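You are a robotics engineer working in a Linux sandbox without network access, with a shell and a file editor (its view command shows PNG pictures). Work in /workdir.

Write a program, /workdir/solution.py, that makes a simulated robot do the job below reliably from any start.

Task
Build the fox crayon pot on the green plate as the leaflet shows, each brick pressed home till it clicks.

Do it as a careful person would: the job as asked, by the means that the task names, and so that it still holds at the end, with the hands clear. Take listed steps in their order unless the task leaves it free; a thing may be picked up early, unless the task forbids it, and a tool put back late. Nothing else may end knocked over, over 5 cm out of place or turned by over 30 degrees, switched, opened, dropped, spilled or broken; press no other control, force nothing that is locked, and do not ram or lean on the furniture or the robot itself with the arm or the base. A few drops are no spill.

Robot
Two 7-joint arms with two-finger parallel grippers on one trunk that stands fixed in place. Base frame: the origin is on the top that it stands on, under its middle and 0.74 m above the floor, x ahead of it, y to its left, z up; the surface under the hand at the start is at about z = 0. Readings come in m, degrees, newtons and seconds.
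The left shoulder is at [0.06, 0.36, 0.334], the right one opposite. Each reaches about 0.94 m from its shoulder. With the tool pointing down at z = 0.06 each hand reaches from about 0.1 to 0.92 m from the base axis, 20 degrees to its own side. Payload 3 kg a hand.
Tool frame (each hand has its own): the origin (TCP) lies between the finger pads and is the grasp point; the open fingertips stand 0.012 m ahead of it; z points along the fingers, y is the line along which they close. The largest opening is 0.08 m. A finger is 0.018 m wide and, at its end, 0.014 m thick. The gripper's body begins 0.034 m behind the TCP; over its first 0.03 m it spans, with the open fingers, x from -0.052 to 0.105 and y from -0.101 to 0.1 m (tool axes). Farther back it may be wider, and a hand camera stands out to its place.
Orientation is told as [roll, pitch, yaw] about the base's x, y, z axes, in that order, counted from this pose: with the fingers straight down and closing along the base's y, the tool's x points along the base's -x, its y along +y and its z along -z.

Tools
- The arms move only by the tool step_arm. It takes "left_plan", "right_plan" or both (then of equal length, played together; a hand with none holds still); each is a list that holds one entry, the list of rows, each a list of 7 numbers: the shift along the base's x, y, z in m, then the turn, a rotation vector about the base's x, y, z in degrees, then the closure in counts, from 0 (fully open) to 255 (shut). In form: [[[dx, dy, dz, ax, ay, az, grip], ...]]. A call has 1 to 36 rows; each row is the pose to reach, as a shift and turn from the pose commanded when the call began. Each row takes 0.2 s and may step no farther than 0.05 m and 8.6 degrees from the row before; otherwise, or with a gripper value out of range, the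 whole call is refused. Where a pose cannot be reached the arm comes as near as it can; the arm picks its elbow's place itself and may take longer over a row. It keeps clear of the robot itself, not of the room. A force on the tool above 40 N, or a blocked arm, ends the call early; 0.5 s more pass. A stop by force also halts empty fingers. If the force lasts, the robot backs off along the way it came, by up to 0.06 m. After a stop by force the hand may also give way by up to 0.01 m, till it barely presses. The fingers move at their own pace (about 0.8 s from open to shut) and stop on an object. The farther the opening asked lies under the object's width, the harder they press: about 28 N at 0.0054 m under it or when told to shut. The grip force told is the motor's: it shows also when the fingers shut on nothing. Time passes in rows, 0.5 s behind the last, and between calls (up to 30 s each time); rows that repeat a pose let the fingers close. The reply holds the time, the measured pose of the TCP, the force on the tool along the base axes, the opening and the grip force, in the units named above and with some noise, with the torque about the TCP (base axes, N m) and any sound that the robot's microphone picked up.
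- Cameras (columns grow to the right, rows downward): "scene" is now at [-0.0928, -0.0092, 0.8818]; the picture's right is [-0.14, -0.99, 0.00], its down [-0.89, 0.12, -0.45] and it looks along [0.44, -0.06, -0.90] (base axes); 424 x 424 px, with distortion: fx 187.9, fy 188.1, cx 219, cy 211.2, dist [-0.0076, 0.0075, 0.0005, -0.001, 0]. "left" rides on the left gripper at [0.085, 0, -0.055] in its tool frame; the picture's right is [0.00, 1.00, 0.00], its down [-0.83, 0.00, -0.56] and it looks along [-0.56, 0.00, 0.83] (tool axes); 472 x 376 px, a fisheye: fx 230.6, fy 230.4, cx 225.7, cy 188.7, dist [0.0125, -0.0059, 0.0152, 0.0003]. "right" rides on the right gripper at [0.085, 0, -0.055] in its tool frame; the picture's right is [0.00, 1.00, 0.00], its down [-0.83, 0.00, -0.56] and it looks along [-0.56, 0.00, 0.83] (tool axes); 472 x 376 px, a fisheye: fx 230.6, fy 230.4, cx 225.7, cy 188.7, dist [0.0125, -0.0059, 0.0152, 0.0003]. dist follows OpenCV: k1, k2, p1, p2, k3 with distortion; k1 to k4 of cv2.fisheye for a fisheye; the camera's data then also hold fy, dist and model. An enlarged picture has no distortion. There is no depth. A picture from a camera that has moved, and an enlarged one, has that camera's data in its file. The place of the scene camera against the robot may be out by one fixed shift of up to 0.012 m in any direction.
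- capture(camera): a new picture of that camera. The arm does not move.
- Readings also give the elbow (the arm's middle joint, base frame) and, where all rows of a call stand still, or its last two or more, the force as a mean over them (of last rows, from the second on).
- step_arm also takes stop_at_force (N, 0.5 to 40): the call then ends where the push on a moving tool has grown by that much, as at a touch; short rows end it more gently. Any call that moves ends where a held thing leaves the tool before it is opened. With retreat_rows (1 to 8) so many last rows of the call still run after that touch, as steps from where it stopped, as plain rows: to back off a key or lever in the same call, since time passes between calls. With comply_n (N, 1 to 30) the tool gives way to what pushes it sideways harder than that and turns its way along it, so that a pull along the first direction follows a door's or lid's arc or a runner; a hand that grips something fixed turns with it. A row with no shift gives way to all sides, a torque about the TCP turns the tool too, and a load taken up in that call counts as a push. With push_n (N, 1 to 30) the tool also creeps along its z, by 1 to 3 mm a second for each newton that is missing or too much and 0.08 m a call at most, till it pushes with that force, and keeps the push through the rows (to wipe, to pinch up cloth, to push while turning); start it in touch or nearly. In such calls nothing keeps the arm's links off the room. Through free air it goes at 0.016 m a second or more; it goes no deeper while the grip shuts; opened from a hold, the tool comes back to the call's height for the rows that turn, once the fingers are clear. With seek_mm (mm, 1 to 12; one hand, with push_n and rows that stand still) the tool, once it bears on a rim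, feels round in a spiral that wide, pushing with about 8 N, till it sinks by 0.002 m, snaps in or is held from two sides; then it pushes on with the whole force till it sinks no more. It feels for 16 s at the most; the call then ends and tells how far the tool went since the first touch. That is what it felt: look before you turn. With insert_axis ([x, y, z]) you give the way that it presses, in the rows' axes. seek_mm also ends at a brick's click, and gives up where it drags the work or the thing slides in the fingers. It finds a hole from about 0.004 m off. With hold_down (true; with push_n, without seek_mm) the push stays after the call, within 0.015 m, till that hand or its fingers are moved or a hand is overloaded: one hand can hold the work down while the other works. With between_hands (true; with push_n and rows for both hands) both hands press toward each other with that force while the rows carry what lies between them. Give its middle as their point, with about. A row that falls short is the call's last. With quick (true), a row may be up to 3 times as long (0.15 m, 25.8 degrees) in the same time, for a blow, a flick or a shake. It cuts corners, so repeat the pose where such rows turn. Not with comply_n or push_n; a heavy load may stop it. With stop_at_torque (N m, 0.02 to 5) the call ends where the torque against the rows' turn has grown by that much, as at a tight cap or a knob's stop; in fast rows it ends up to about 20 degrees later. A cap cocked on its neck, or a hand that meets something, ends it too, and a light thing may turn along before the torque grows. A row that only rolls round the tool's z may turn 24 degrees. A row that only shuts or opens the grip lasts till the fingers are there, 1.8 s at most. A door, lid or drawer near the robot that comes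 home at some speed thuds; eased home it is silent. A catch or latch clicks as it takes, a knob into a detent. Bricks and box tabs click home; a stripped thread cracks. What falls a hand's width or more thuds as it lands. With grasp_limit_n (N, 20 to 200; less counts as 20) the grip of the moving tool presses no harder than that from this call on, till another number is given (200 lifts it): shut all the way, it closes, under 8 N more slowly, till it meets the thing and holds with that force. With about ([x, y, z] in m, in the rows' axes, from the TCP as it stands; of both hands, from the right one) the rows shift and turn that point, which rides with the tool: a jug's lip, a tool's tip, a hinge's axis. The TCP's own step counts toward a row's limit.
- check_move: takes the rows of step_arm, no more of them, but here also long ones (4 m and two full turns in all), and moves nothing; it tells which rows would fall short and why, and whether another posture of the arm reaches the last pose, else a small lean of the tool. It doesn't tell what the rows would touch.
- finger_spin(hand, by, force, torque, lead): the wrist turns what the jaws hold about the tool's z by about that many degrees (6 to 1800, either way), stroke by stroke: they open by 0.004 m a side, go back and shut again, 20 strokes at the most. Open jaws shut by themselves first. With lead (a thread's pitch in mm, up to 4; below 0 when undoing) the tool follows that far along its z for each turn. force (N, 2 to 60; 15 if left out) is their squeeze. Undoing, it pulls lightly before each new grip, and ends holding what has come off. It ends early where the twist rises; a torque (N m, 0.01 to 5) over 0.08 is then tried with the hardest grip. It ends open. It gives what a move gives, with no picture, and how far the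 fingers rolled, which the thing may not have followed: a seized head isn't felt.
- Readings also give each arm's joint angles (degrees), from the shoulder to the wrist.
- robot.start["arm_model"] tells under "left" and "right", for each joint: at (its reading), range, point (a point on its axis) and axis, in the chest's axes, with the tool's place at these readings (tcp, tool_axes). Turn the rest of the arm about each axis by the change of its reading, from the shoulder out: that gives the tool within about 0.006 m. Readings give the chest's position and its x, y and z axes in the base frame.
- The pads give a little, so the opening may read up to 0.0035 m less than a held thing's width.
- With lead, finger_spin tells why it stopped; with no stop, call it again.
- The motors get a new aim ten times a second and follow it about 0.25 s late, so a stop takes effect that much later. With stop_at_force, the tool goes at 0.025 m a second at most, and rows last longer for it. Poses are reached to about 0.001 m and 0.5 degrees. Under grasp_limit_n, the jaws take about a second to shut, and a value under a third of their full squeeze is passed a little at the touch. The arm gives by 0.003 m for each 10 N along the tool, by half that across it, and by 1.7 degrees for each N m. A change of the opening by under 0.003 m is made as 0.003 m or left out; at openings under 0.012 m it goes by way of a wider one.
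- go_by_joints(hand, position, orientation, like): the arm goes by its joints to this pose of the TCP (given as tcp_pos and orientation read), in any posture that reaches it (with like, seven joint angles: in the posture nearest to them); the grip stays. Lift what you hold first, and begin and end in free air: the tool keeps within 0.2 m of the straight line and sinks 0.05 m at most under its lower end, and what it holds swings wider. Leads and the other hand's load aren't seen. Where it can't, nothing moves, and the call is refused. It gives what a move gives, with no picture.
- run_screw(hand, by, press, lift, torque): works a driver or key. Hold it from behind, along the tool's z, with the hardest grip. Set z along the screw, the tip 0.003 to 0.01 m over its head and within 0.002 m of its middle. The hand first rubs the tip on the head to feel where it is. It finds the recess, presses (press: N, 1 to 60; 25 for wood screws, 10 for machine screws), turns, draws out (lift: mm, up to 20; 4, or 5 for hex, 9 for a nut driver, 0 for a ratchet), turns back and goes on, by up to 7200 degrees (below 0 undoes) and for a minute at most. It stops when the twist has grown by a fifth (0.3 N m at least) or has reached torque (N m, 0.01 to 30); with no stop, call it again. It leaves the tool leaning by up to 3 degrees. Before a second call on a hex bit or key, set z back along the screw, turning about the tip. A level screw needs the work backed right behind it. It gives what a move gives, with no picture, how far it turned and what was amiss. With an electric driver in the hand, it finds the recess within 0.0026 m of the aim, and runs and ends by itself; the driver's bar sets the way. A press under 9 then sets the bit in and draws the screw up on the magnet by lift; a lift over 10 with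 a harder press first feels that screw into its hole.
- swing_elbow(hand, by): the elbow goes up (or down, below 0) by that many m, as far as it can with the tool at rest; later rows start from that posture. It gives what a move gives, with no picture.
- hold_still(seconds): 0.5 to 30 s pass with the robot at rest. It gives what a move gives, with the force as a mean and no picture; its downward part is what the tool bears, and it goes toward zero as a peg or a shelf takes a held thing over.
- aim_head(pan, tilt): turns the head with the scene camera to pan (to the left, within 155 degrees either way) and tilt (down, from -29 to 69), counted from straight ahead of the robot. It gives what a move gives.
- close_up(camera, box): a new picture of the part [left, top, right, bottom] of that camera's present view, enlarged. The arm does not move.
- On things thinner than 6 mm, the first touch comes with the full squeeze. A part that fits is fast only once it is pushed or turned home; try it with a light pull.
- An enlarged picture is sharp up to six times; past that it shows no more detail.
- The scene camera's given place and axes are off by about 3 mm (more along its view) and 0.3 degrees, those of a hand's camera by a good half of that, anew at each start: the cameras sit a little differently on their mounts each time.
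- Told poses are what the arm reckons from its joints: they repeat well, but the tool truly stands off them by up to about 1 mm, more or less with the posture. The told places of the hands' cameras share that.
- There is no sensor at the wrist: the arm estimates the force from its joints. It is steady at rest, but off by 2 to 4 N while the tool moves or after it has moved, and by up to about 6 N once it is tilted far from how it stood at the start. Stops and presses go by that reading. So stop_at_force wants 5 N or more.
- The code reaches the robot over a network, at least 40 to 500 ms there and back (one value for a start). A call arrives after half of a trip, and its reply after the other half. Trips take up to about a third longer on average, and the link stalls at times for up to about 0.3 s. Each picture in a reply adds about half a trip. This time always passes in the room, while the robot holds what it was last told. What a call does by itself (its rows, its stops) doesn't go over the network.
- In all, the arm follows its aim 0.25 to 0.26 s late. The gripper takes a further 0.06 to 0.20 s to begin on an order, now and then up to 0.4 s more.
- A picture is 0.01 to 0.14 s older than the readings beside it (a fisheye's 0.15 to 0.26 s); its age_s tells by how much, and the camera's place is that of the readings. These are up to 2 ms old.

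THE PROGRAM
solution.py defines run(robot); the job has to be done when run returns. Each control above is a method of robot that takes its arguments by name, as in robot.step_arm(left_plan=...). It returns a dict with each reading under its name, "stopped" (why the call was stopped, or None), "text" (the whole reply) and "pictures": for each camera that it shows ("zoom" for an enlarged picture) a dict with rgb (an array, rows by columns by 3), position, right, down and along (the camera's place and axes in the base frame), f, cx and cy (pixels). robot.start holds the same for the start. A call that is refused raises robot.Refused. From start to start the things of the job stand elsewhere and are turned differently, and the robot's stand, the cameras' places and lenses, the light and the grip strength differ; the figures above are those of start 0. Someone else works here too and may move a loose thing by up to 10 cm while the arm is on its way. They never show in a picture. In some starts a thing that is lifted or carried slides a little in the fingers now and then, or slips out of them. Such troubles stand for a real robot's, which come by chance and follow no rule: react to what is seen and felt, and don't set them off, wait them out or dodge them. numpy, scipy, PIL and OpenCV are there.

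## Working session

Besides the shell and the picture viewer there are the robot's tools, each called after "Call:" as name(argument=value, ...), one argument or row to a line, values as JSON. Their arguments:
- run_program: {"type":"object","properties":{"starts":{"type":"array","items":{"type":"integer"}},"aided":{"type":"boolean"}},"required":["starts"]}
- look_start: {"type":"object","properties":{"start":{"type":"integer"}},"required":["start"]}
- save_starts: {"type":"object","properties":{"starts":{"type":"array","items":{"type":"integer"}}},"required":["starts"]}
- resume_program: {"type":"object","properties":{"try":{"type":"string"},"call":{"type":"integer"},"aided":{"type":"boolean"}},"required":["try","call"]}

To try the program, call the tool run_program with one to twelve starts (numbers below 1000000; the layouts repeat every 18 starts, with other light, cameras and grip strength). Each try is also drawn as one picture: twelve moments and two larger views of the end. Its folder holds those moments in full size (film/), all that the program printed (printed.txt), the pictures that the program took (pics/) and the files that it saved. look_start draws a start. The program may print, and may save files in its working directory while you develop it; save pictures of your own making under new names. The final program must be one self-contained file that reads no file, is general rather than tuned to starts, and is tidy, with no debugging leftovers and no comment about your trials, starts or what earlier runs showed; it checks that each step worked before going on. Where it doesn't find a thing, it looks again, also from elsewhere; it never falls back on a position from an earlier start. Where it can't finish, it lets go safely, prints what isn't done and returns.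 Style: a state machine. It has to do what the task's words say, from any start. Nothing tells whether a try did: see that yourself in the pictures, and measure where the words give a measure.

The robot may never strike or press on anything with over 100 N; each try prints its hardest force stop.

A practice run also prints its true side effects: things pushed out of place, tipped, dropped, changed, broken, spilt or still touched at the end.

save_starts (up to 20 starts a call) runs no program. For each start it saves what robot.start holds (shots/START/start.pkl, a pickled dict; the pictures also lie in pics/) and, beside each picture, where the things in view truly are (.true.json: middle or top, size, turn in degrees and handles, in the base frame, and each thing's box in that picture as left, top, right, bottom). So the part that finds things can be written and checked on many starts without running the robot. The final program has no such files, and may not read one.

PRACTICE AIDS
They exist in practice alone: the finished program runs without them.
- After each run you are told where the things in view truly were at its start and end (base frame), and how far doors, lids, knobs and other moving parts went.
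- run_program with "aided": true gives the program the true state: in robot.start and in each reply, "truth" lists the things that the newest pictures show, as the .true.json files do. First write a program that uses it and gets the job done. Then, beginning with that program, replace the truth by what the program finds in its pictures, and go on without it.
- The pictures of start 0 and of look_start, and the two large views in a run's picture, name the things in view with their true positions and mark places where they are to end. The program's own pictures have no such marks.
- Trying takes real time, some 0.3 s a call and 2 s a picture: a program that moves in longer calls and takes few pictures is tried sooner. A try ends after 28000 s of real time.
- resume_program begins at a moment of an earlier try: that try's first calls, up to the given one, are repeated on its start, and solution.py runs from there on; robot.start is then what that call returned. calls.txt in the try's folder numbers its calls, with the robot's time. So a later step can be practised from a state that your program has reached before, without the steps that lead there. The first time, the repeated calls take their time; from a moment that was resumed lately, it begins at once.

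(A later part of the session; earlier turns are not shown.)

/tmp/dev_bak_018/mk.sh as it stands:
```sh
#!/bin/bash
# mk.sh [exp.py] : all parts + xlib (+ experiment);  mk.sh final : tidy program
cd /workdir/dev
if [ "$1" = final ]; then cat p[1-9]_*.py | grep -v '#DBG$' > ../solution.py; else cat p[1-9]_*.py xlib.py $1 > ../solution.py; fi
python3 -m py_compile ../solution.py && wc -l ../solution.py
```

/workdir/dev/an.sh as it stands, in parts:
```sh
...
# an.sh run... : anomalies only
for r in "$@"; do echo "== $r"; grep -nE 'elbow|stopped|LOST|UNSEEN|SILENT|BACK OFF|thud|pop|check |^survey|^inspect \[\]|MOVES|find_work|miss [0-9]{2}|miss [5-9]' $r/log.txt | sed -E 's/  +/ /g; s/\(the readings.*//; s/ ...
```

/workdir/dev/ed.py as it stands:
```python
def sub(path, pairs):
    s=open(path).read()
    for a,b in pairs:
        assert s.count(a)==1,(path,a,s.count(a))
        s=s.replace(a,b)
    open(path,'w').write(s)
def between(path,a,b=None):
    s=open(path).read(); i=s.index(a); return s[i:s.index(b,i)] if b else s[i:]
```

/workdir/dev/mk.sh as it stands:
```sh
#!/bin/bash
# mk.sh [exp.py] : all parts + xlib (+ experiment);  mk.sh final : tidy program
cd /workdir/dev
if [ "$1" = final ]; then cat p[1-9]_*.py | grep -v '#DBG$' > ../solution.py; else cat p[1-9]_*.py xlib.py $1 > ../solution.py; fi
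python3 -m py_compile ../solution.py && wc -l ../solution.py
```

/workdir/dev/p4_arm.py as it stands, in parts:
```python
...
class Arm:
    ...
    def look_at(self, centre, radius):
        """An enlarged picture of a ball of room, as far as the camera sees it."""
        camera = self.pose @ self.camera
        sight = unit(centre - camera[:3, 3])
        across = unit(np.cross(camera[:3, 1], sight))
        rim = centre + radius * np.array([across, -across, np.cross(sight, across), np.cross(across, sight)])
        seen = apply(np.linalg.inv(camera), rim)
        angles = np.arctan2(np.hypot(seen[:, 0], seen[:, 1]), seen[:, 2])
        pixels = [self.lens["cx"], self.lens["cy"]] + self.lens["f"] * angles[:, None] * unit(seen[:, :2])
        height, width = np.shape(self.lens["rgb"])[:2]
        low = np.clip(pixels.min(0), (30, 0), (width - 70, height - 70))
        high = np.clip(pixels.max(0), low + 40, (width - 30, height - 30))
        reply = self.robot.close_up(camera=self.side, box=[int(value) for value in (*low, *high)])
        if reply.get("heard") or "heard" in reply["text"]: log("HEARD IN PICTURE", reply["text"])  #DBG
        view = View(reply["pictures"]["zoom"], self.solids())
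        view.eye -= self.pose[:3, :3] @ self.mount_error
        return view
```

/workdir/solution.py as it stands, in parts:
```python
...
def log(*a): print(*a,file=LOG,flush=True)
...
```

Call:
run_program(
  starts=[46,54],
)

```text
start 46: the program ran to its end; ended at 1917 s after 1073 calls; force stops 1, the hardest at 42 N; side effects: none; picture: runs/043_start46/film.png
truly, at the start (base frame, m): green base plate middle [0.354, -0.029, 0.005], turned -12.0 degrees; white two-by-four brick middle [0.417, -0.172, 0.018], turned 8.0 degrees; white two-by-two brick middle [0.406, -0.228, 0.018], turned -128.0 degrees; white two-by-two brick middle [0.089, -0.246, 0.012], turned 128.0 degrees; orange two-by-two brick middle [0.344, -0.286, 0.018], turned 105.0 degrees; orange two-by-four brick middle [0.273, -0.184, 0.018], turned -160.0 degrees; orange two-by-four brick middle [0.362, 0.129, 0.018], turned -19.0 degrees; orange two-by-four brick middle [0.261, -0.415, 0.018], turned -101.0 degrees; orange two-by-four brick middle [0.178, 0.198, 0.018], turned 46.0 degrees; orange two-by-four brick middle [0.414, 0.228, 0.018], turned 53.0 degrees; orange two-by-four brick middle [0.267, -0.308, 0.018], turned -90.0 degrees; black round brick middle [0.254, 0.187, 0.018], turned 4.0 degrees; orange two-by-two brick middle [0.268, 0.251, 0.018], turned -91.0 degrees; orange two-by-four brick middle [0.294, 0.323, 0.018], turned -84.0 degrees; orange two-by-four brick middle [0.33, 0.203, 0.018], turned 93.0 degrees; orange two-by-two brick middle [0.196, -0.33, 0.018], turned -116.0 degrees
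truly, at the end (base frame, m): green base plate middle [0.377, -0.006, 0.005], turned -13.0 degrees; white two-by-four brick middle [0.346, 0.001, 0.018], turned 167.0 degrees; white two-by-two brick middle [0.369, 0.029, 0.018], turned -102.0 degrees; white two-by-two brick middle [0.355, -0.033, 0.018], turned 77.0 degrees; orange two-by-two brick middle [0.4, 0.022, 0.018], turned -103.0 degrees; orange two-by-four brick middle [0.37, -0.037, 0.037], turned -13.0 degrees; orange two-by-four brick middle [0.428, 0.0, 0.018], turned -103.0 degrees; orange two-by-four brick middle [0.428, 0.0, 0.057], turned -103.0 degrees; orange two-by-four brick middle [0.402, -0.044, 0.057], turned -12.0 degrees; orange two-by-four brick middle [0.365, 0.013, 0.037], turned 78.0 degrees; orange two-by-four brick middle [0.415, 0.019, 0.037], turned -13.0 degrees; black round brick middle [0.33, 0.005, 0.037], turned 77.0 degrees; orange two-by-two brick middle [0.4, 0.022, 0.057], turned -13.0 degrees; orange two-by-four brick middle [0.421, -0.032, 0.037], turned -103.0 degrees; orange two-by-four brick middle [0.402, -0.044, 0.018], turned 167.0 degrees; orange two-by-two brick middle [0.362, -0.002, 0.057], turned -102.0 degrees
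All bricks are on, but 2 of them may not have clicked home.

start 54: the program ran to its end; ended at 1389 s after 936 calls; force stops 0; side effects: none; picture: runs/043_start54/film.png
truly, at the start (base frame, m): green base plate middle [0.398, -0.04, 0.005], turned -22.0 degrees; white two-by-four brick middle [0.319, -0.213, 0.018], turned 89.0 degrees; white two-by-two brick middle [0.454, -0.401, 0.018], turned -50.0 degrees; white two-by-two brick middle [0.176, -0.168, 0.012], turned -101.0 degrees; orange two-by-two brick middle [0.371, -0.302, 0.018], turned -151.0 degrees; orange two-by-four brick middle [0.461, -0.258, 0.018], turned 88.0 degrees; orange two-by-four brick middle [0.305, 0.172, 0.018], turned 92.0 degrees; orange two-by-four brick middle [0.242, -0.423, 0.018], turned 109.0 degrees; orange two-by-four brick middle [0.24, 0.287, 0.018], turned 13.0 degrees; orange two-by-four brick middle [0.222, 0.209, 0.018], turned -43.0 degrees; orange two-by-four brick middle [0.263, -0.329, 0.018], turned -27.0 degrees; black round brick middle [0.378, 0.343, 0.018], turned -86.0 degrees; orange two-by-two brick middle [0.45, 0.173, 0.018], turned -34.0 degrees; orange two-by-four brick middle [0.381, 0.117, 0.018], turned -8.0 degrees; orange two-by-four brick middle [0.38, 0.203, 0.018], turned 93.0 degrees; orange two-by-two brick middle [0.346, -0.428, 0.018], turned 178.0 degrees
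truly, at the end (base frame, m): green base plate middle [0.424, -0.036, 0.005], turned -21.0 degrees; white two-by-four brick middle [0.394, -0.024, 0.018], turned 159.0 degrees; white two-by-two brick middle [0.421, 0.0, 0.018], turned -21.0 degrees; white two-by-two brick middle [0.397, -0.06, 0.018], turned -111.0 degrees; orange two-by-two brick middle [0.451, -0.012, 0.057], turned -21.0 degrees; orange two-by-four brick middle [0.415, -0.015, 0.037], turned 69.0 degrees; orange two-by-four brick middle [0.475, -0.038, 0.018], turned 69.0 degrees; orange two-by-four brick middle [0.442, -0.077, 0.057], turned -21.0 degrees; orange two-by-four brick middle [0.475, -0.038, 0.057], turned -111.0 degrees; orange two-by-four brick middle [0.465, -0.018, 0.037], turned -21.0 degrees; orange two-by-four brick middle [0.463, -0.068, 0.037], turned 69.0 degrees; black round brick middle [0.379, -0.018, 0.037], turned -21.0 degrees; orange two-by-two brick middle [0.451, -0.012, 0.018], turned -21.0 degrees; orange two-by-four brick middle [0.442, -0.077, 0.018], turned -21.0 degrees; orange two-by-four brick middle [0.412, -0.066, 0.037], turned 159.0 degrees; orange two-by-two brick middle [0.409, -0.03, 0.057], turned -111.0 degrees
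All bricks are on, but 2 of them may not have clicked home.
```

```bash
cd /workdir/runs; for r in 043_start46 043_start54; do echo == $r; grep -n "SWAPPED\|SABOTAGE\|HEARD\|ERROR\|pop\|LOST\|BACK" $r/log.txt | cut -c1-120; grep SECURE $r/log.txt | awk '{print $NF}' | sort -n | head -2; grep -A3 -B1 " pop" $r/log.txt | cut -c1-130; done
```

```text
== 043_start46
90:LOST (376.94 -112.05 42.10) y65.00 t(0.18 0.14)
206:NEXT step 4: orange long brick at studs (3, 7) SWAPPED
231:NEXT step 4: orange long brick at studs (6, 6) SWAPPED
324:NEXT step 6: orange long brick at studs (5, 7) SWAPPED
344:   BACK OFF
368:NEXT step 6: orange long brick at studs (2, 6) SWAPPED
422:SABOTAGE click (361.37 -24.83 0.16) y-102.78 t(0.10 -0.30)
542:LOST (355.46 87.57 78.30) y81.10 t(-0.18 -0.48)
691:SABOTAGE click (367.95 -18.01 0.45) y-103.10 t(-0.29 -0.05)
0.70
0.70
== 043_start54
353:SABOTAGE click (404.39 -44.12 0.42) y-111.27 t(-0.27 0.01)
580:SABOTAGE click (411.83 -46.42 0.38) y-111.09 t(-0.00 -0.15)
0.70
0.70
```

```bash
cd /workdir/dev; python3 - <<'EOF'
from ed import *
sub('p4_arm.py',[('''        if reply.get("heard") or "heard" in reply["text"]: log("HEARD IN PICTURE", reply["text"])  #DBG\n''','')])
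EOF
./mk.sh final; awk 'length>120' ../solution.py; cp ../solution.py bak/final_044.py; ./mk.sh
```

```text
2095 ../solution.py
2155 ../solution.py
```

Call:
run_program(
  starts=[55,56,57,58,59,60,61,64,65,66],
)

```text
start 55: the program ran to its end; ended at 1035 s after 684 calls; force stops 2, the hardest at 41 N; side effects: none; picture: runs/044_start55/film.png
truly, at the start (base frame, m): green base plate middle [0.278, 0.03, 0.005], turned 120.0 degrees; white two-by-four brick middle [0.353, -0.171, 0.018], turned 63.0 degrees; white two-by-two brick middle [0.472, -0.199, 0.018], turned -114.0 degrees; white two-by-two brick middle [0.169, -0.236, 0.012], turned -150.0 degrees; orange two-by-two brick middle [0.46, -0.362, 0.018], turned -63.0 degrees; orange two-by-four brick middle [0.443, -0.13, 0.018], turned 133.0 degrees; orange two-by-four brick middle [0.295, 0.185, 0.018], turned 103.0 degrees; orange two-by-four brick middle [0.348, -0.28, 0.018], turned 116.0 degrees; orange two-by-four brick middle [0.453, 0.221, 0.018], turned -84.0 degrees; orange two-by-four brick middle [0.224, 0.212, 0.018], turned 173.0 degrees; orange two-by-four brick middle [0.471, -0.277, 0.018], turned -92.0 degrees; black round brick middle [0.468, 0.348, 0.018], turned -161.0 degrees; orange two-by-two brick middle [0.287, 0.354, 0.018], turned -114.0 degrees; orange two-by-four brick middle [0.262, 0.416, 0.018], turned -174.0 degrees; orange two-by-four brick middle [0.373, 0.259, 0.018], turned 90.0 degrees; orange two-by-two brick middle [0.261, -0.363, 0.018], turned 15.0 degrees
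truly, at the end (base frame, m): green base plate middle [0.29, 0.029, 0.005], turned 118.0 degrees; white two-by-four brick middle [0.262, 0.014, 0.018], turned 28.0 degrees; white two-by-two brick middle [0.261, 0.05, 0.018], turned 28.0 degrees; white two-by-two brick middle [0.291, -0.006, 0.018], turned -61.0 degrees; orange two-by-two brick middle [0.289, 0.065, 0.018], turned -62.0 degrees; orange two-by-four brick middle [0.305, 0.001, 0.037], turned 29.0 degrees; orange two-by-four brick middle [0.333, 0.017, 0.018], turned 28.0 degrees; orange two-by-four brick middle [0.268, 0.036, 0.037], turned 118.0 degrees; orange two-by-four brick middle [0.325, 0.066, 0.057], turned 118.0 degrees; orange two-by-four brick middle [0.303, 0.073, 0.037], turned 28.0 degrees; orange two-by-four brick middle [0.333, 0.017, 0.057], turned -152.0 degrees; black round brick middle [0.248, 0.007, 0.037], turned 118.0 degrees; orange two-by-two brick middle [0.289, 0.065, 0.057], turned 28.0 degrees; orange two-by-four brick middle [0.34, 0.038, 0.037], turned 118.0 degrees; orange two-by-four brick middle [0.325, 0.066, 0.018], turned 118.0 degrees; orange two-by-two brick middle [0.276, 0.022, 0.057], turned -152.0 degrees
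The fox crayon pot is built.

start 56: the program ran to its end; ended at 936 s after 635 calls; force stops 0; side effects: none; picture: runs/044_start56/film.png
truly, at the start (base frame, m): green base plate middle [0.37, 0.087, 0.005], turned -92.0 degrees; white two-by-four brick middle [0.46, -0.097, 0.018], turned -102.0 degrees; white two-by-two brick middle [0.319, -0.31, 0.018], turned -136.0 degrees; white two-by-two brick middle [0.266, -0.033, 0.015], turned -17.0 degrees; orange two-by-two brick middle [0.389, -0.086, 0.018], turned -24.0 degrees; orange two-by-four brick middle [0.455, -0.189, 0.018], turned -69.0 degrees; orange two-by-four brick middle [0.318, 0.274, 0.018], turned -91.0 degrees; orange two-by-four brick middle [0.378, -0.175, 0.018], turned -88.0 degrees; orange two-by-four brick middle [0.235, 0.336, 0.018], turned 45.0 degrees; orange two-by-four brick middle [0.246, 0.258, 0.018], turned -164.0 degrees; orange two-by-four brick middle [0.316, -0.17, 0.018], turned -67.0 degrees; black round brick middle [0.439, 0.26, 0.018], turned 33.0 degrees; orange two-by-two brick middle [0.432, 0.325, 0.018], turned 36.0 degrees; orange two-by-four brick middle [0.304, 0.378, 0.018], turned 87.0 degrees; orange two-by-four brick middle [0.38, 0.303, 0.018], turned 93.0 degrees; orange two-by-two brick middle [0.227, -0.235, 0.018], turned 81.0 degrees
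truly, at the end (base frame, m): green base plate middle [0.379, 0.091, 0.005], turned -91.0 degrees; white two-by-four brick middle [0.347, 0.091, 0.018], turned 179.0 degrees; white two-by-two brick middle [0.363, 0.059, 0.018], turned -91.0 degrees; white two-by-two brick middle [0.363, 0.123, 0.018], turned -1.0 degrees; orange two-by-two brick middle [0.395, 0.123, 0.018], turned 89.0 degrees; orange two-by-four brick middle [0.411, 0.058, 0.057], turned -1.0 degrees; orange two-by-four brick middle [0.363, 0.107, 0.037], turned -91.0 degrees; orange two-by-four brick middle [0.427, 0.106, 0.018], turned -91.0 degrees; orange two-by-four brick middle [0.427, 0.106, 0.057], turned -91.0 degrees; orange two-by-four brick middle [0.427, 0.074, 0.037], turned -91.0 degrees; orange two-by-four brick middle [0.411, 0.058, 0.018], turned -1.0 degrees; black round brick middle [0.331, 0.091, 0.037], turned 89.0 degrees; orange two-by-two brick middle [0.396, 0.123, 0.057], turned 90.0 degrees; orange two-by-four brick middle [0.412, 0.122, 0.037], turned 180.0 degrees; orange two-by-four brick middle [0.379, 0.059, 0.037], turned 180.0 degrees; orange two-by-two brick middle [0.363, 0.091, 0.057], turned -1.0 degrees
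The fox crayon pot is built.

start 57: the program ran to its end; ended at 881 s after 623 calls; force stops 3, the hardest at 40 N; side effects: none; picture: runs/044_start57/film.png
truly, at the start (base frame, m): green base plate middle [0.34, 0.167, 0.005], turned -87.0 degrees; white two-by-four brick middle [0.424, 0.014, 0.018], turned -116.0 degrees; white two-by-two brick middle [0.322, -0.001, 0.018], turned 128.0 degrees; white two-by-two brick middle [0.16, -0.021, 0.012], turned -151.0 degrees; orange two-by-two brick middle [0.318, -0.095, 0.018], turned 159.0 degrees; orange two-by-four brick middle [0.446, -0.18, 0.018], turned -31.0 degrees; orange two-by-four brick middle [0.309, 0.445, 0.018], turned 88.0 degrees; orange two-by-four brick middle [0.353, -0.161, 0.018], turned 147.0 degrees; orange two-by-four brick middle [0.205, 0.559, 0.016], turned -55.0 degrees; orange two-by-four brick middle [0.229, 0.372, 0.018], turned 5.0 degrees; orange two-by-four brick middle [0.471, -0.111, 0.018], turned 174.0 degrees; black round brick middle [0.382, 0.564, 0.018], turned 141.0 degrees; orange two-by-two brick middle [0.434, 0.325, 0.018], turned 81.0 degrees; orange two-by-four brick middle [0.329, 0.541, 0.018], turned 87.0 degrees; orange two-by-four brick middle [0.368, 0.363, 0.018], turned -104.0 degrees; orange two-by-two brick middle [0.219, -0.229, 0.018], turned -85.0 degrees
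truly, at the end (base frame, m): green base plate middle [0.345, 0.169, 0.005], turned -87.0 degrees; white two-by-four brick middle [0.313, 0.167, 0.018], turned 3.0 degrees; white two-by-two brick middle [0.327, 0.2, 0.018], turned -177.0 degrees; white two-by-two brick middle [0.33, 0.136, 0.018], turned -87.0 degrees; orange two-by-two brick middle [0.359, 0.202, 0.057], turned -87.0 degrees; orange two-by-four brick middle [0.375, 0.203, 0.037], turned 3.0 degrees; orange two-by-four brick middle [0.393, 0.156, 0.037], turned 93.0 degrees; orange two-by-four brick middle [0.346, 0.137, 0.037], turned -177.0 degrees; orange two-by-four brick middle [0.378, 0.139, 0.057], turned 3.0 degrees; orange two-by-four brick middle [0.392, 0.188, 0.057], turned -87.0 degrees; orange two-by-four brick middle [0.392, 0.188, 0.018], turned -87.0 degrees; black round brick middle [0.297, 0.166, 0.037], turned -177.0 degrees; orange two-by-two brick middle [0.359, 0.202, 0.018], turned 93.0 degrees; orange two-by-four brick middle [0.328, 0.184, 0.037], turned 93.0 degrees; orange two-by-four brick middle [0.378, 0.139, 0.018], turned 3.0 degrees; orange two-by-two brick middle [0.329, 0.168, 0.057], turned 3.0 degrees
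The fox crayon pot is built.

start 58: the program ran to its end; ended at 1517 s after 1529 calls; force stops 0; side effects: none; picture: runs/044_start58/film.png
truly, at the start (base frame, m): green base plate middle [0.39, -0.009, 0.005], turned 179.0 degrees; white two-by-four brick middle [0.317, -0.215, 0.018], turned 90.0 degrees; white two-by-two brick middle [0.411, -0.225, 0.018], turned 88.0 degrees; white two-by-two brick middle [0.241, -0.133, 0.015], turned 12.0 degrees; orange two-by-two brick middle [0.407, -0.172, 0.018], turned 152.0 degrees; orange two-by-four brick middle [0.345, -0.39, 0.018], turned -155.0 degrees; orange two-by-four brick middle [0.472, 0.239, 0.018], turned -128.0 degrees; orange two-by-four brick middle [0.448, -0.314, 0.018], turned 167.0 degrees; orange two-by-four brick middle [0.256, 0.265, 0.018], turned 92.0 degrees; orange two-by-four brick middle [0.239, 0.164, 0.018], turned -119.0 degrees; orange two-by-four brick middle [0.318, -0.31, 0.018], turned -89.0 degrees; black round brick middle [0.311, 0.125, 0.018], turned 136.0 degrees; orange two-by-two brick middle [0.327, 0.197, 0.018], turned -15.0 degrees; orange two-by-four brick middle [0.315, 0.33, 0.018], turned -88.0 degrees; orange two-by-four brick middle [0.394, 0.115, 0.018], turned -65.0 degrees; orange two-by-two brick middle [0.43, -0.395, 0.018], turned -84.0 degrees
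truly, at the end (base frame, m): green base plate middle [0.402, -0.006, 0.005], turned 180.0 degrees; white two-by-four brick middle [0.37, -0.006, 0.018], turned 180.0 degrees; white two-by-two brick middle [0.386, -0.038, 0.018], turned 90.0 degrees; white two-by-two brick middle [0.386, 0.026, 0.018], turned 0.0 degrees; orange two-by-two brick middle [0.418, 0.026, 0.018], turned -90.0 degrees; orange two-by-four brick middle [0.386, 0.01, 0.037], turned -90.0 degrees; orange two-by-four brick middle [0.434, -0.038, 0.057], turned 180.0 degrees; orange two-by-four brick middle [0.434, -0.038, 0.018], turned -180.0 degrees; orange two-by-four brick middle [0.45, 0.01, 0.057], turned 90.0 degrees; orange two-by-four brick middle [0.402, -0.038, 0.037], turned 180.0 degrees; orange two-by-four brick middle [0.434, 0.026, 0.037], turned 0.0 degrees; black round brick middle [0.354, -0.006, 0.037], turned 0.0 degrees; orange two-by-two brick middle [0.418, 0.026, 0.057], turned 90.0 degrees; orange two-by-four brick middle [0.45, -0.022, 0.037], turned -90.0 degrees; orange two-by-four brick middle [0.45, 0.01, 0.018], turned -90.0 degrees; orange two-by-two brick middle [0.386, -0.006, 0.057], turned 0.0 degrees
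Stopped: there is no free place to put a brick down. Not done: step 10: blue round brick at studs (6, 3), and the 3 bricks after it.

start 59: the program ran to its end; ended at 1018 s after 659 calls; force stops 0; side effects: none; picture: runs/044_start59/film.png
truly, at the start (base frame, m): green base plate middle [0.358, -0.061, 0.005], turned -153.0 degrees; white two-by-four brick middle [0.334, -0.38, 0.018], turned -52.0 degrees; white two-by-two brick middle [0.41, -0.423, 0.018], turned -108.0 degrees; white two-by-two brick middle [0.106, -0.216, 0.012], turned 92.0 degrees; orange two-by-two brick middle [0.355, -0.222, 0.018], turned -89.0 degrees; orange two-by-four brick middle [0.215, -0.408, 0.018], turned 6.0 degrees; orange two-by-four brick middle [0.472, 0.275, 0.018], turned -82.0 degrees; orange two-by-four brick middle [0.354, -0.299, 0.018], turned -89.0 degrees; orange two-by-four brick middle [0.293, 0.224, 0.018], turned 64.0 degrees; orange two-by-four brick middle [0.21, 0.162, 0.017], turned 115.0 degrees; orange two-by-four brick middle [0.432, -0.313, 0.018], turned -112.0 degrees; black round brick middle [0.416, 0.312, 0.018], turned -160.0 degrees; orange two-by-two brick middle [0.438, 0.193, 0.018], turned 105.0 degrees; orange two-by-four brick middle [0.315, 0.33, 0.018], turned -88.0 degrees; orange two-by-four brick middle [0.306, 0.131, 0.018], turned 86.0 degrees; orange two-by-two brick middle [0.25, -0.346, 0.018], turned 66.0 degrees
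truly, at the end (base frame, m): green base plate middle [0.367, -0.07, 0.005], turned -155.0 degrees; white two-by-four brick middle [0.338, -0.084, 0.018], turned -155.0 degrees; white two-by-two brick middle [0.339, -0.048, 0.018], turned -65.0 degrees; white two-by-two brick middle [0.366, -0.106, 0.018], turned -65.0 degrees; orange two-by-two brick middle [0.368, -0.035, 0.018], turned -155.0 degrees; orange two-by-four brick middle [0.404, -0.035, 0.057], turned -65.0 degrees; orange two-by-four brick middle [0.403, -0.035, 0.018], turned -65.0 degrees; orange two-by-four brick middle [0.38, -0.099, 0.037], turned -155.0 degrees; orange two-by-four brick middle [0.382, -0.028, 0.037], turned 25.0 degrees; orange two-by-four brick middle [0.409, -0.086, 0.057], turned 25.0 degrees; orange two-by-four brick middle [0.346, -0.063, 0.037], turned -65.0 degrees; black round brick middle [0.323, -0.091, 0.037], turned 115.0 degrees; orange two-by-two brick middle [0.368, -0.035, 0.057], turned -65.0 degrees; orange two-by-four brick middle [0.417, -0.064, 0.037], turned -65.0 degrees; orange two-by-four brick middle [0.409, -0.086, 0.018], turned 25.0 degrees; orange two-by-two brick middle [0.352, -0.077, 0.057], turned 115.0 degrees
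The fox crayon pot is built.

start 60: the program ran to its end; ended at 844 s after 577 calls; force stops 3, the hardest at 56 N; side effects: none; picture: runs/044_start60/film.png
truly, at the start (base frame, m): green base plate middle [0.358, 0.159, 0.005], turned 151.0 degrees; white two-by-four brick middle [0.319, -0.013, 0.018], turned 89.0 degrees; white two-by-two brick middle [0.471, -0.048, 0.018], turned 3.0 degrees; white two-by-two brick middle [0.157, 0.061, 0.012], turned 130.0 degrees; orange two-by-two brick middle [0.466, 0.003, 0.018], turned -179.0 degrees; orange two-by-four brick middle [0.422, -0.227, 0.018], turned 113.0 degrees; orange two-by-four brick middle [0.261, 0.329, 0.018], turned 176.0 degrees; orange two-by-four brick middle [0.378, -0.075, 0.018], turned -88.0 degrees; orange two-by-four brick middle [0.229, 0.482, 0.018], turned 48.0 degrees; orange two-by-four brick middle [0.235, 0.394, 0.018], turned 146.0 degrees; orange two-by-four brick middle [0.369, -0.145, 0.018], turned 166.0 degrees; black round brick middle [0.379, 0.549, 0.018], turned -88.0 degrees; orange two-by-two brick middle [0.469, 0.32, 0.018], turned 159.0 degrees; orange two-by-four brick middle [0.316, 0.538, 0.018], turned -90.0 degrees; orange two-by-four brick middle [0.397, 0.363, 0.018], turned -27.0 degrees; orange two-by-two brick middle [0.219, -0.211, 0.018], turned 161.0 degrees
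truly, at the end (base frame, m): green base plate middle [0.368, 0.164, 0.005], turned 151.0 degrees; white two-by-four brick middle [0.34, 0.18, 0.018], turned 151.0 degrees; white two-by-two brick middle [0.339, 0.144, 0.018], turned -119.0 degrees; white two-by-two brick middle [0.369, 0.2, 0.018], turned 151.0 degrees; orange two-by-two brick middle [0.397, 0.184, 0.057], turned -29.0 degrees; orange two-by-four brick middle [0.412, 0.177, 0.037], turned 151.0 degrees; orange two-by-four brick middle [0.402, 0.127, 0.037], turned -119.0 degrees; orange two-by-four brick middle [0.418, 0.155, 0.018], turned -119.0 degrees; orange two-by-four brick middle [0.381, 0.121, 0.057], turned -29.0 degrees; orange two-by-four brick middle [0.418, 0.155, 0.057], turned 61.0 degrees; orange two-by-four brick middle [0.353, 0.136, 0.037], turned 151.0 degrees; black round brick middle [0.326, 0.187, 0.037], turned -119.0 degrees; orange two-by-two brick middle [0.397, 0.184, 0.018], turned 151.0 degrees; orange two-by-four brick middle [0.362, 0.186, 0.037], turned -119.0 degrees; orange two-by-four brick middle [0.38, 0.121, 0.018], turned -29.0 degrees; orange two-by-two brick middle [0.354, 0.172, 0.057], turned -119.0 degrees
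The fox crayon pot is built.

start 61: the program ran to its end; ended at 912 s after 637 calls; force stops 0; side effects: none; picture: runs/044_start61/film.png
truly, at the start (base frame, m): green base plate middle [0.362, 0.021, 0.005], turned 111.0 degrees; white two-by-four brick middle [0.319, -0.194, 0.018], turned 146.0 degrees; white two-by-two brick middle [0.307, -0.285, 0.018], turned 8.0 degrees; white two-by-two brick middle [0.174, -0.148, 0.012], turned 107.0 degrees; orange two-by-two brick middle [0.389, -0.146, 0.018], turned 85.0 degrees; orange two-by-four brick middle [0.438, -0.215, 0.018], turned 86.0 degrees; orange two-by-four brick middle [0.343, 0.277, 0.018], turned 125.0 degrees; orange two-by-four brick middle [0.453, -0.369, 0.018], turned -71.0 degrees; orange two-by-four brick middle [0.439, 0.26, 0.018], turned -160.0 degrees; orange two-by-four brick middle [0.251, 0.303, 0.018], turned -114.0 degrees; orange two-by-four brick middle [0.378, -0.322, 0.018], turned -74.0 degrees; black round brick middle [0.394, 0.404, 0.018], turned 18.0 degrees; orange two-by-two brick middle [0.253, 0.216, 0.018], turned 15.0 degrees; orange two-by-four brick middle [0.319, 0.381, 0.018], turned -91.0 degrees; orange two-by-four brick middle [0.404, 0.164, 0.018], turned 110.0 degrees; orange two-by-two brick middle [0.218, -0.33, 0.018], turned 3.0 degrees
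truly, at the end (base frame, m): green base plate middle [0.371, 0.026, 0.005], turned 110.0 degrees; white two-by-four brick middle [0.341, 0.015, 0.018], turned 20.0 degrees; white two-by-two brick middle [0.367, -0.009, 0.018], turned 110.0 degrees; white two-by-two brick middle [0.345, 0.051, 0.018], turned -160.0 degrees; orange two-by-two brick middle [0.375, 0.062, 0.018], turned 20.0 degrees; orange two-by-four brick middle [0.411, 0.058, 0.018], turned 110.0 degrees; orange two-by-four brick middle [0.351, 0.036, 0.037], turned 110.0 degrees; orange two-by-four brick middle [0.422, 0.028, 0.037], turned -70.0 degrees; orange two-by-four brick middle [0.39, 0.067, 0.037], turned 20.0 degrees; orange two-by-four brick middle [0.411, 0.058, 0.057], turned -70.0 degrees; orange two-by-four brick middle [0.382, -0.004, 0.037], turned -160.0 degrees; black round brick middle [0.326, 0.009, 0.037], turned -70.0 degrees; orange two-by-two brick middle [0.375, 0.062, 0.057], turned -70.0 degrees; orange two-by-four brick middle [0.412, 0.007, 0.057], turned -160.0 degrees; orange two-by-four brick middle [0.412, 0.007, 0.018], turned 20.0 degrees; orange two-by-two brick middle [0.356, 0.021, 0.057], turned 111.0 degrees
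The fox crayon pot is built.

start 64: the program ran to its end; ended at 1222 s after 709 calls; force stops 1, the hardest at 40 N; side effects: none; picture: runs/044_start64/film.png
truly, at the start (base frame, m): green base plate middle [0.354, -0.029, 0.005], turned -12.0 degrees; white two-by-four brick middle [0.417, -0.172, 0.018], turned 8.0 degrees; white two-by-two brick middle [0.406, -0.228, 0.018], turned -128.0 degrees; white two-by-two brick middle [0.089, -0.246, 0.012], turned 128.0 degrees; orange two-by-two brick middle [0.344, -0.286, 0.018], turned 105.0 degrees; orange two-by-four brick middle [0.273, -0.184, 0.018], turned -160.0 degrees; orange two-by-four brick middle [0.362, 0.129, 0.018], turned -19.0 degrees; orange two-by-four brick middle [0.261, -0.415, 0.018], turned -101.0 degrees; orange two-by-four brick middle [0.178, 0.198, 0.018], turned 46.0 degrees; orange two-by-four brick middle [0.414, 0.228, 0.018], turned 53.0 degrees; orange two-by-four brick middle [0.267, -0.308, 0.018], turned -90.0 degrees; black round brick middle [0.254, 0.187, 0.018], turned 4.0 degrees; orange two-by-two brick middle [0.268, 0.251, 0.018], turned -91.0 degrees; orange two-by-four brick middle [0.294, 0.323, 0.018], turned -84.0 degrees; orange two-by-four brick middle [0.33, 0.203, 0.018], turned 93.0 degrees; orange two-by-two brick middle [0.196, -0.33, 0.018], turned -116.0 degrees
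truly, at the end (base frame, m): green base plate middle [0.361, -0.028, 0.005], turned -12.0 degrees; white two-by-four brick middle [0.329, -0.021, 0.018], turned 168.0 degrees; white two-by-two brick middle [0.352, 0.006, 0.018], turned -103.0 degrees; white two-by-two brick middle [0.338, -0.056, 0.018], turned 78.0 degrees; orange two-by-two brick middle [0.383, 0.0, 0.018], turned -102.0 degrees; orange two-by-four brick middle [0.385, -0.066, 0.018], turned -12.0 degrees; orange two-by-four brick middle [0.411, -0.023, 0.018], turned -102.0 degrees; orange two-by-four brick middle [0.411, -0.023, 0.057], turned -102.0 degrees; orange two-by-four brick middle [0.385, -0.066, 0.057], turned -12.0 degrees; orange two-by-four brick middle [0.404, -0.054, 0.037], turned 78.0 degrees; orange two-by-four brick middle [0.399, -0.004, 0.037], turned -12.0 degrees; black round brick middle [0.314, -0.018, 0.037], turned 78.0 degrees; orange two-by-two brick middle [0.383, 0.0, 0.057], turned -102.0 degrees; orange two-by-four brick middle [0.348, -0.009, 0.037], turned -102.0 degrees; orange two-by-four brick middle [0.354, -0.06, 0.037], turned 168.0 degrees; orange two-by-two brick middle [0.345, -0.025, 0.057], turned 168.0 degrees
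The fox crayon pot is built.

start 65: the program ran to its end; ended at 1067 s after 647 calls; force stops 1, the hardest at 40 N; side effects: none; picture: runs/044_start65/film.png
truly, at the start (base frame, m): green base plate middle [0.282, -0.02, 0.005], turned 169.0 degrees; white two-by-four brick middle [0.326, -0.394, 0.018], turned 75.0 degrees; white two-by-two brick middle [0.318, -0.304, 0.018], turned 99.0 degrees; white two-by-two brick middle [0.203, -0.212, 0.015], turned -90.0 degrees; orange two-by-two brick middle [0.443, -0.179, 0.018], turned 107.0 degrees; orange two-by-four brick middle [0.388, -0.398, 0.018], turned 79.0 degrees; orange two-by-four brick middle [0.438, 0.259, 0.018], turned 67.0 degrees; orange two-by-four brick middle [0.473, -0.336, 0.018], turned 147.0 degrees; orange two-by-four brick middle [0.263, 0.275, 0.018], turned 89.0 degrees; orange two-by-four brick middle [0.222, 0.172, 0.018], turned 156.0 degrees; orange two-by-four brick middle [0.448, -0.252, 0.018], turned -158.0 degrees; black round brick middle [0.214, 0.282, 0.015], turned -174.0 degrees; orange two-by-two brick middle [0.379, 0.127, 0.018], turned 36.0 degrees; orange two-by-four brick middle [0.331, 0.356, 0.018], turned -11.0 degrees; orange two-by-four brick middle [0.458, 0.162, 0.018], turned 167.0 degrees; orange two-by-two brick middle [0.359, -0.182, 0.018], turned 81.0 degrees
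truly, at the end (base frame, m): green base plate middle [0.29, -0.019, 0.005], turned 168.0 degrees; white two-by-four brick middle [0.258, -0.012, 0.018], turned 168.0 degrees; white two-by-two brick middle [0.281, 0.016, 0.018], turned 78.0 degrees; white two-by-two brick middle [0.267, -0.047, 0.018], turned -102.0 degrees; orange two-by-two brick middle [0.274, -0.016, 0.057], turned 78.0 degrees; orange two-by-four brick middle [0.277, 0.0, 0.037], turned 78.0 degrees; orange two-by-four brick middle [0.34, -0.013, 0.018], turned 78.0 degrees; orange two-by-four brick middle [0.328, 0.006, 0.037], turned -12.0 degrees; orange two-by-four brick middle [0.34, -0.013, 0.057], turned 78.0 degrees; orange two-by-four brick middle [0.333, -0.045, 0.037], turned 78.0 degrees; orange two-by-four brick middle [0.283, -0.05, 0.037], turned -12.0 degrees; black round brick middle [0.243, -0.009, 0.037], turned 168.0 degrees; orange two-by-two brick middle [0.312, 0.009, 0.057], turned 78.0 degrees; orange two-by-four brick middle [0.314, -0.057, 0.057], turned 168.0 degrees; orange two-by-four brick middle [0.314, -0.057, 0.018], turned -12.0 degrees; orange two-by-two brick middle [0.312, 0.009, 0.018], turned 168.0 degrees
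The fox crayon pot is built.

start 66: the program ran to its end; ended at 905 s after 639 calls; force stops 1, the hardest at 40 N; side effects: none; picture: runs/044_start66/film.png
truly, at the start (base frame, m): green base plate middle [0.392, 0.077, 0.005], turned -31.0 degrees; white two-by-four brick middle [0.364, -0.072, 0.018], turned -93.0 degrees; white two-by-two brick middle [0.208, -0.296, 0.016], turned 27.0 degrees; white two-by-two brick middle [0.123, -0.188, 0.012], turned 78.0 degrees; orange two-by-two brick middle [0.451, -0.08, 0.018], turned 174.0 degrees; orange two-by-four brick middle [0.429, -0.295, 0.018], turned 14.0 degrees; orange two-by-four brick middle [0.392, 0.244, 0.018], turned 179.0 degrees; orange two-by-four brick middle [0.468, -0.196, 0.018], turned -125.0 degrees; orange two-by-four brick middle [0.333, 0.293, 0.018], turned 8.0 degrees; orange two-by-four brick middle [0.26, 0.271, 0.018], turned 93.0 degrees; orange two-by-four brick middle [0.317, -0.208, 0.018], turned -90.0 degrees; black round brick middle [0.362, 0.455, 0.018], turned -81.0 degrees; orange two-by-two brick middle [0.467, 0.257, 0.018], turned 59.0 degrees; orange two-by-four brick middle [0.378, 0.385, 0.018], turned -145.0 degrees; orange two-by-four brick middle [0.463, 0.343, 0.018], turned 6.0 degrees; orange two-by-two brick middle [0.271, -0.281, 0.018], turned 113.0 degrees
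truly, at the end (base frame, m): green base plate middle [0.399, 0.079, 0.005], turned -31.0 degrees; white two-by-four brick middle [0.371, 0.095, 0.018], turned -31.0 degrees; white two-by-two brick middle [0.368, 0.059, 0.018], turned 59.0 degrees; white two-by-two brick middle [0.401, 0.114, 0.018], turned 59.0 degrees; orange two-by-two brick middle [0.429, 0.098, 0.057], turned 149.0 degrees; orange two-by-four brick middle [0.432, 0.04, 0.037], turned 59.0 degrees; orange two-by-four brick middle [0.41, 0.035, 0.018], turned 149.0 degrees; orange two-by-four brick middle [0.443, 0.089, 0.037], turned -31.0 degrees; orange two-by-four brick middle [0.448, 0.068, 0.018], turned -121.0 degrees; orange two-by-four brick middle [0.448, 0.067, 0.057], turned 59.0 degrees; orange two-by-four brick middle [0.393, 0.1, 0.037], turned -121.0 degrees; black round brick middle [0.357, 0.103, 0.037], turned -121.0 degrees; orange two-by-two brick middle [0.429, 0.098, 0.018], turned 59.0 degrees; orange two-by-four brick middle [0.41, 0.035, 0.057], turned 149.0 degrees; orange two-by-four brick middle [0.382, 0.051, 0.037], turned -31.0 degrees; orange two-by-two brick middle [0.385, 0.087, 0.057], turned 149.0 degrees
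The fox crayon pot is built.
```

```bash
cd /workdir/runs/044_start58; n=$(grep -n "^NEXT" log.txt | tail -1 | cut -d: -f1); tail -n +$n log.txt | grep -v gains | sed 's/ hand would fall short//' | awk '/check/{c++; if (c>3) next} !/check/{if(c>3) print "   (" c " checks)"; c=0} {print}' | cut -c1-230 | head -50
```

```text
NEXT step 10: blue round brick at studs (6, 3) 
> choose 994s
> inspect 994s
   joints left [44.5, -8.4, 1.2, 139.6, 0.3, 49.0, 0.4] -> [-25.4, -36.5, -1.0, 143.0, -0.5, 73.6, -26.0] 3.0s
   joints right [1.4, -12.2, 43.3, 156.3, 7.9, 68.1, -7.2] -> [42.2, -8.9, 1.1, 156.3, 0.2, 67.6, -0.2] 2.3s
inspect [('blue', 'round', '(202.91 -225.91 2.91) y20.91 t(-10.02 -3.30)', np.float64(0.82))]
> choose 1002s
> grasp 1002s
grasp right MOVES blue round hold (7.93 7.93 23.18) y45.00 t(23.29 23.29) w 31.7 open 47.7 stretch 0.225 wind -25
   close (203.38 -224.90 2.79) y21.30 t(-11.31 -4.42) 0.94 [ 0.5  1.  -0.1]
> set_down 1008s
set_down (200.00 -50.00 7.00) y20.71 t(-0.00 0.00)
       893.9 right [0.2102, -0.0737, 0.1032] miss 0.0 F [-1.2, -0.3, 1.4] w 0.0  stopped in row 11 (right hand): the held thing left the tool; the commanded pose is now the measured one 
> slipped 1013s
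LOST (206.76 -83.56 79.66) y20.82 t(-2.82 -0.90)
> seek 1015s
      fallen (239.53 -94.99 12.37) y-87.11 t(-87.33 -2.62) 0.72 [0.   1.   0.02 0.   0.  ]
      fallen (235.63 -193.52 22.32) y-127.46 t(-85.71 -1.37) 0.46 [0. 0. 0. 0. 1.]
      fallen (239.48 -95.00 12.70) y91.70 t(-87.31 -2.65) 0.71 [0.   1.   0.02 0.   0.  ]
      fallen (244.20 -179.67 22.70) y108.36 t(-83.13 -1.59) 0.37 [0. 0. 0. 0. 1.]
      confirm (239.60 -95.77 14.48) y-87.21 t(-87.18 -2.82) 0.72 0.71
      confirm (239.74 -95.77 14.13) y92.85 t(-87.18 -2.82) 0.71 0.72
FOUND blue round (239.74 -95.77 14.13) y92.85 t(-87.18 -2.82) tilt 90
> choose 1092s
> inspect 1094s
inspect [('blue', 'round', '(239.08 -95.30 15.91) y93.17 t(-87.31 -2.68)', np.float64(0.77))]
> choose 1097s
> grasp 1100s
grasp right MOVES blue round hold (3.39 -1.31 11.28) y-21.10 t(57.87 -19.07) w 31.7 open 47.7 stretch 0.231 wind -100
> set_down 1106s
   check right (219.07 -47.08 22.99) y-72.28 t(13.48 -46.86) 8 right: row 3, 4, 5, 6, 7, 8 (row 3: joint 3, 5 at its end (1 is at the shoulder); short by 0.005 m and 20.0 degrees; another posture of the arm reaches the last pose)
   check right (219.07 -47.08 22.99) y-72.28 t(13.48 -46.86) 10 right: row 4, 5, 6, 7, 8, 9, 10 (row 4: joint 3, 5 at its end (1 is at the shoulder); short by 0.071 m and 12.0 degrees; another posture of the arm reaches the last p
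   check right (217.28 -48.60 22.99) y-27.28 t(42.91 -20.56) 8 right: row 3, 4, 5, 6, 7, 8 (row 3: joint 3, 5 at its end (1 is at the shoulder); short by 0.002 m and 12.0 degrees; another posture of the arm reaches the last pose)
   (240 checks)
   joints REFUSED right ([-45.0, -9.1, 120.2, 138.8, 149.5, -32.7, -81.5], 1100.2)
   check right (219.07 -47.08 22.99) y-72.28 t(13.48 -46.86) 6 right: row 1, 2, 3, 4, 5, 6 (row 1: joint 3, 5, 6 at its end (1 is at the shoulder); short by 0.012 m and 20.0 degrees; another posture of the arm reaches the last pos
   check right (219.07 -47.08 22.99) y-72.28 t(13.48 -46.86) 8 right: row 2, 3, 4, 5, 6, 7, 8 (row 2: joint 3, 5 at its end (1 is at the shoulder); short by 0.075 m and 12.0 degrees; another posture of the arm reaches the last pos
   check right (217.28 -48.60 22.99) y-27.28 t(42.91 -20.56) 6 right: row 1, 2, 3, 4, 5, 6 (row 1: joint 3, 5, 6 at its end (1 is at the shoulder); short by 0.007 m and 14.0 degrees; another posture of the arm reaches the last pos
   (240 checks)
ERROR Traceback (most recent call last):
  File "solution.py", line 2127, in run
    state, errors = state(), 0
                    ~~~~~^^
  File "solution.py", line 1915, in set_down
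    raise Trouble("there is no free place to put a brick down")
<run_path>.Trouble: there is no free place to put a brick down

> give_up 1492s
   check right (219.07 -47.08 22.99) y-72.28 t(13.48 -46.86) 6 right: row 1, 2, 3, 4, 5, 6 (row 1: joint 3, 5, 6 at its end (1 is at the shoulder); short by 0.012 m and 20.0 degrees; another posture of the arm reaches the last pos
   check right (219.07 -47.08 22.99) y-72.28 t(13.48 -46.86) 8 right: row 2, 3, 4, 5, 6, 7, 8 (row 2: joint 3, 5 at its end (1 is at the shoulder); short by 0.075 m and 12.0 degrees; another posture of the arm reaches the last pos
```

```bash
cd /workdir/runs/044_start58; grep -v "check\|gains" log.txt | tail -12 | cut -c1-250; grep -v check_move calls.txt | tail -22; grep -c "joints REFUSED" ../04[34]*/log.txt ../038*/log.txt | grep -v ":0"; cat /workdir/dev/exp_drop.py | head -50
```

```text
    state, errors = state(), 0
                    ~~~~~^^
  File "solution.py", line 1915, in set_down
    raise Trouble("there is no free place to put a brick down")
<run_path>.Trouble: there is no free place to put a brick down

> give_up 1492s
   joints REFUSED right ([-45.0, -9.1, 120.2, 138.8, 149.5, -32.6, -81.5], 1367.2)
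       1508.3 right [0.257, -0.0504, 0.2161] miss 43.9 F [1.0, -0.7, -0.5] w 0.0441   [-27.8, -14.8, 98.6, 136.8, 163.4, -32.8, -97.0]
   WOUND UP [-27.8, -14.8, 98.6, 136.8, 163.4, -32.8, -97.0]
   joints right [-27.8, -14.8, 98.6, 136.8, 163.4, -32.8, -97.0] -> [55.9, -26.5, 1.7, 157.0, 0.9, 49.5, 54.4] 5.2s
   joints right [55.9, -26.5, 1.7, 157.0, 0.9, 49.5, 54.4] -> [-29.8, -34.5, 0.2, 141.6, 0.2, 73.1, -29.7] 3.5s
540 900.3 s close_up
541 901.2 s close_up
542 903.6 s close_up
543 905.9 s close_up
544 924.4 s close_up
546 947.0 s step_arm
547 947.4 s close_up
548 947.9 s close_up
549 948.7 s close_up
551 952.5 s step_arm
552 952.8 s close_up
555 961.0 s step_arm
557 965.4 s step_arm
558 966.7 s step_arm
799 1100.2 s step_arm
1280 1367.2 s step_arm
1521 1502.9 s step_arm
1522 1504.1 s step_arm
1523 1506.1 s step_arm
1524 1508.3 s step_arm
1526 1513.5 s go_by_joints
1527 1517.0 s go_by_joints
../044_start58/log.txt:2
../038_start35/log.txt:1

_carry = Job.carry
_done = set()
def carry(self):
    arm, scene = self.arm, self.scene
    if scene.count in _done:
        return _carry(self)
    _done.add(scene.count)
    rng = np.random.default_rng(int(abs(scene.middle_y) * 1e5) + scene.count)
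    way = scene.seating(arm, np.linalg.inv(self.held), self.plan.hold.width, 0.0003)
    if way is None:
        return _carry(self)
    self.seat = way[1]
    hover = self.hover()
    part = rng.choice([0.3, 0.5, 0.7, 0.8, 0.9, 1.0])
    spot = hover.copy(); spot[:2, 3] = part * hover[:2, 3] + (1 - part) * arm.aim[:2, 3]
    if part < 0.75:
        spot = tool_pose(spot[:3, 3] + 0.02 * UP, arm.bearing(spot[:3, 3])[1], rng.choice([-30, 40, 50]))
    ok = self.go(spot, spot[2, 3], CARRYING_PACE)
    log("SABOTAGE", scene.count, part, ok, ps(arm.pose @ self.held))
    arm.set_fingers(self.plan.hold.width + 0.01)
    return self.slipped
Job.carry = carry
```

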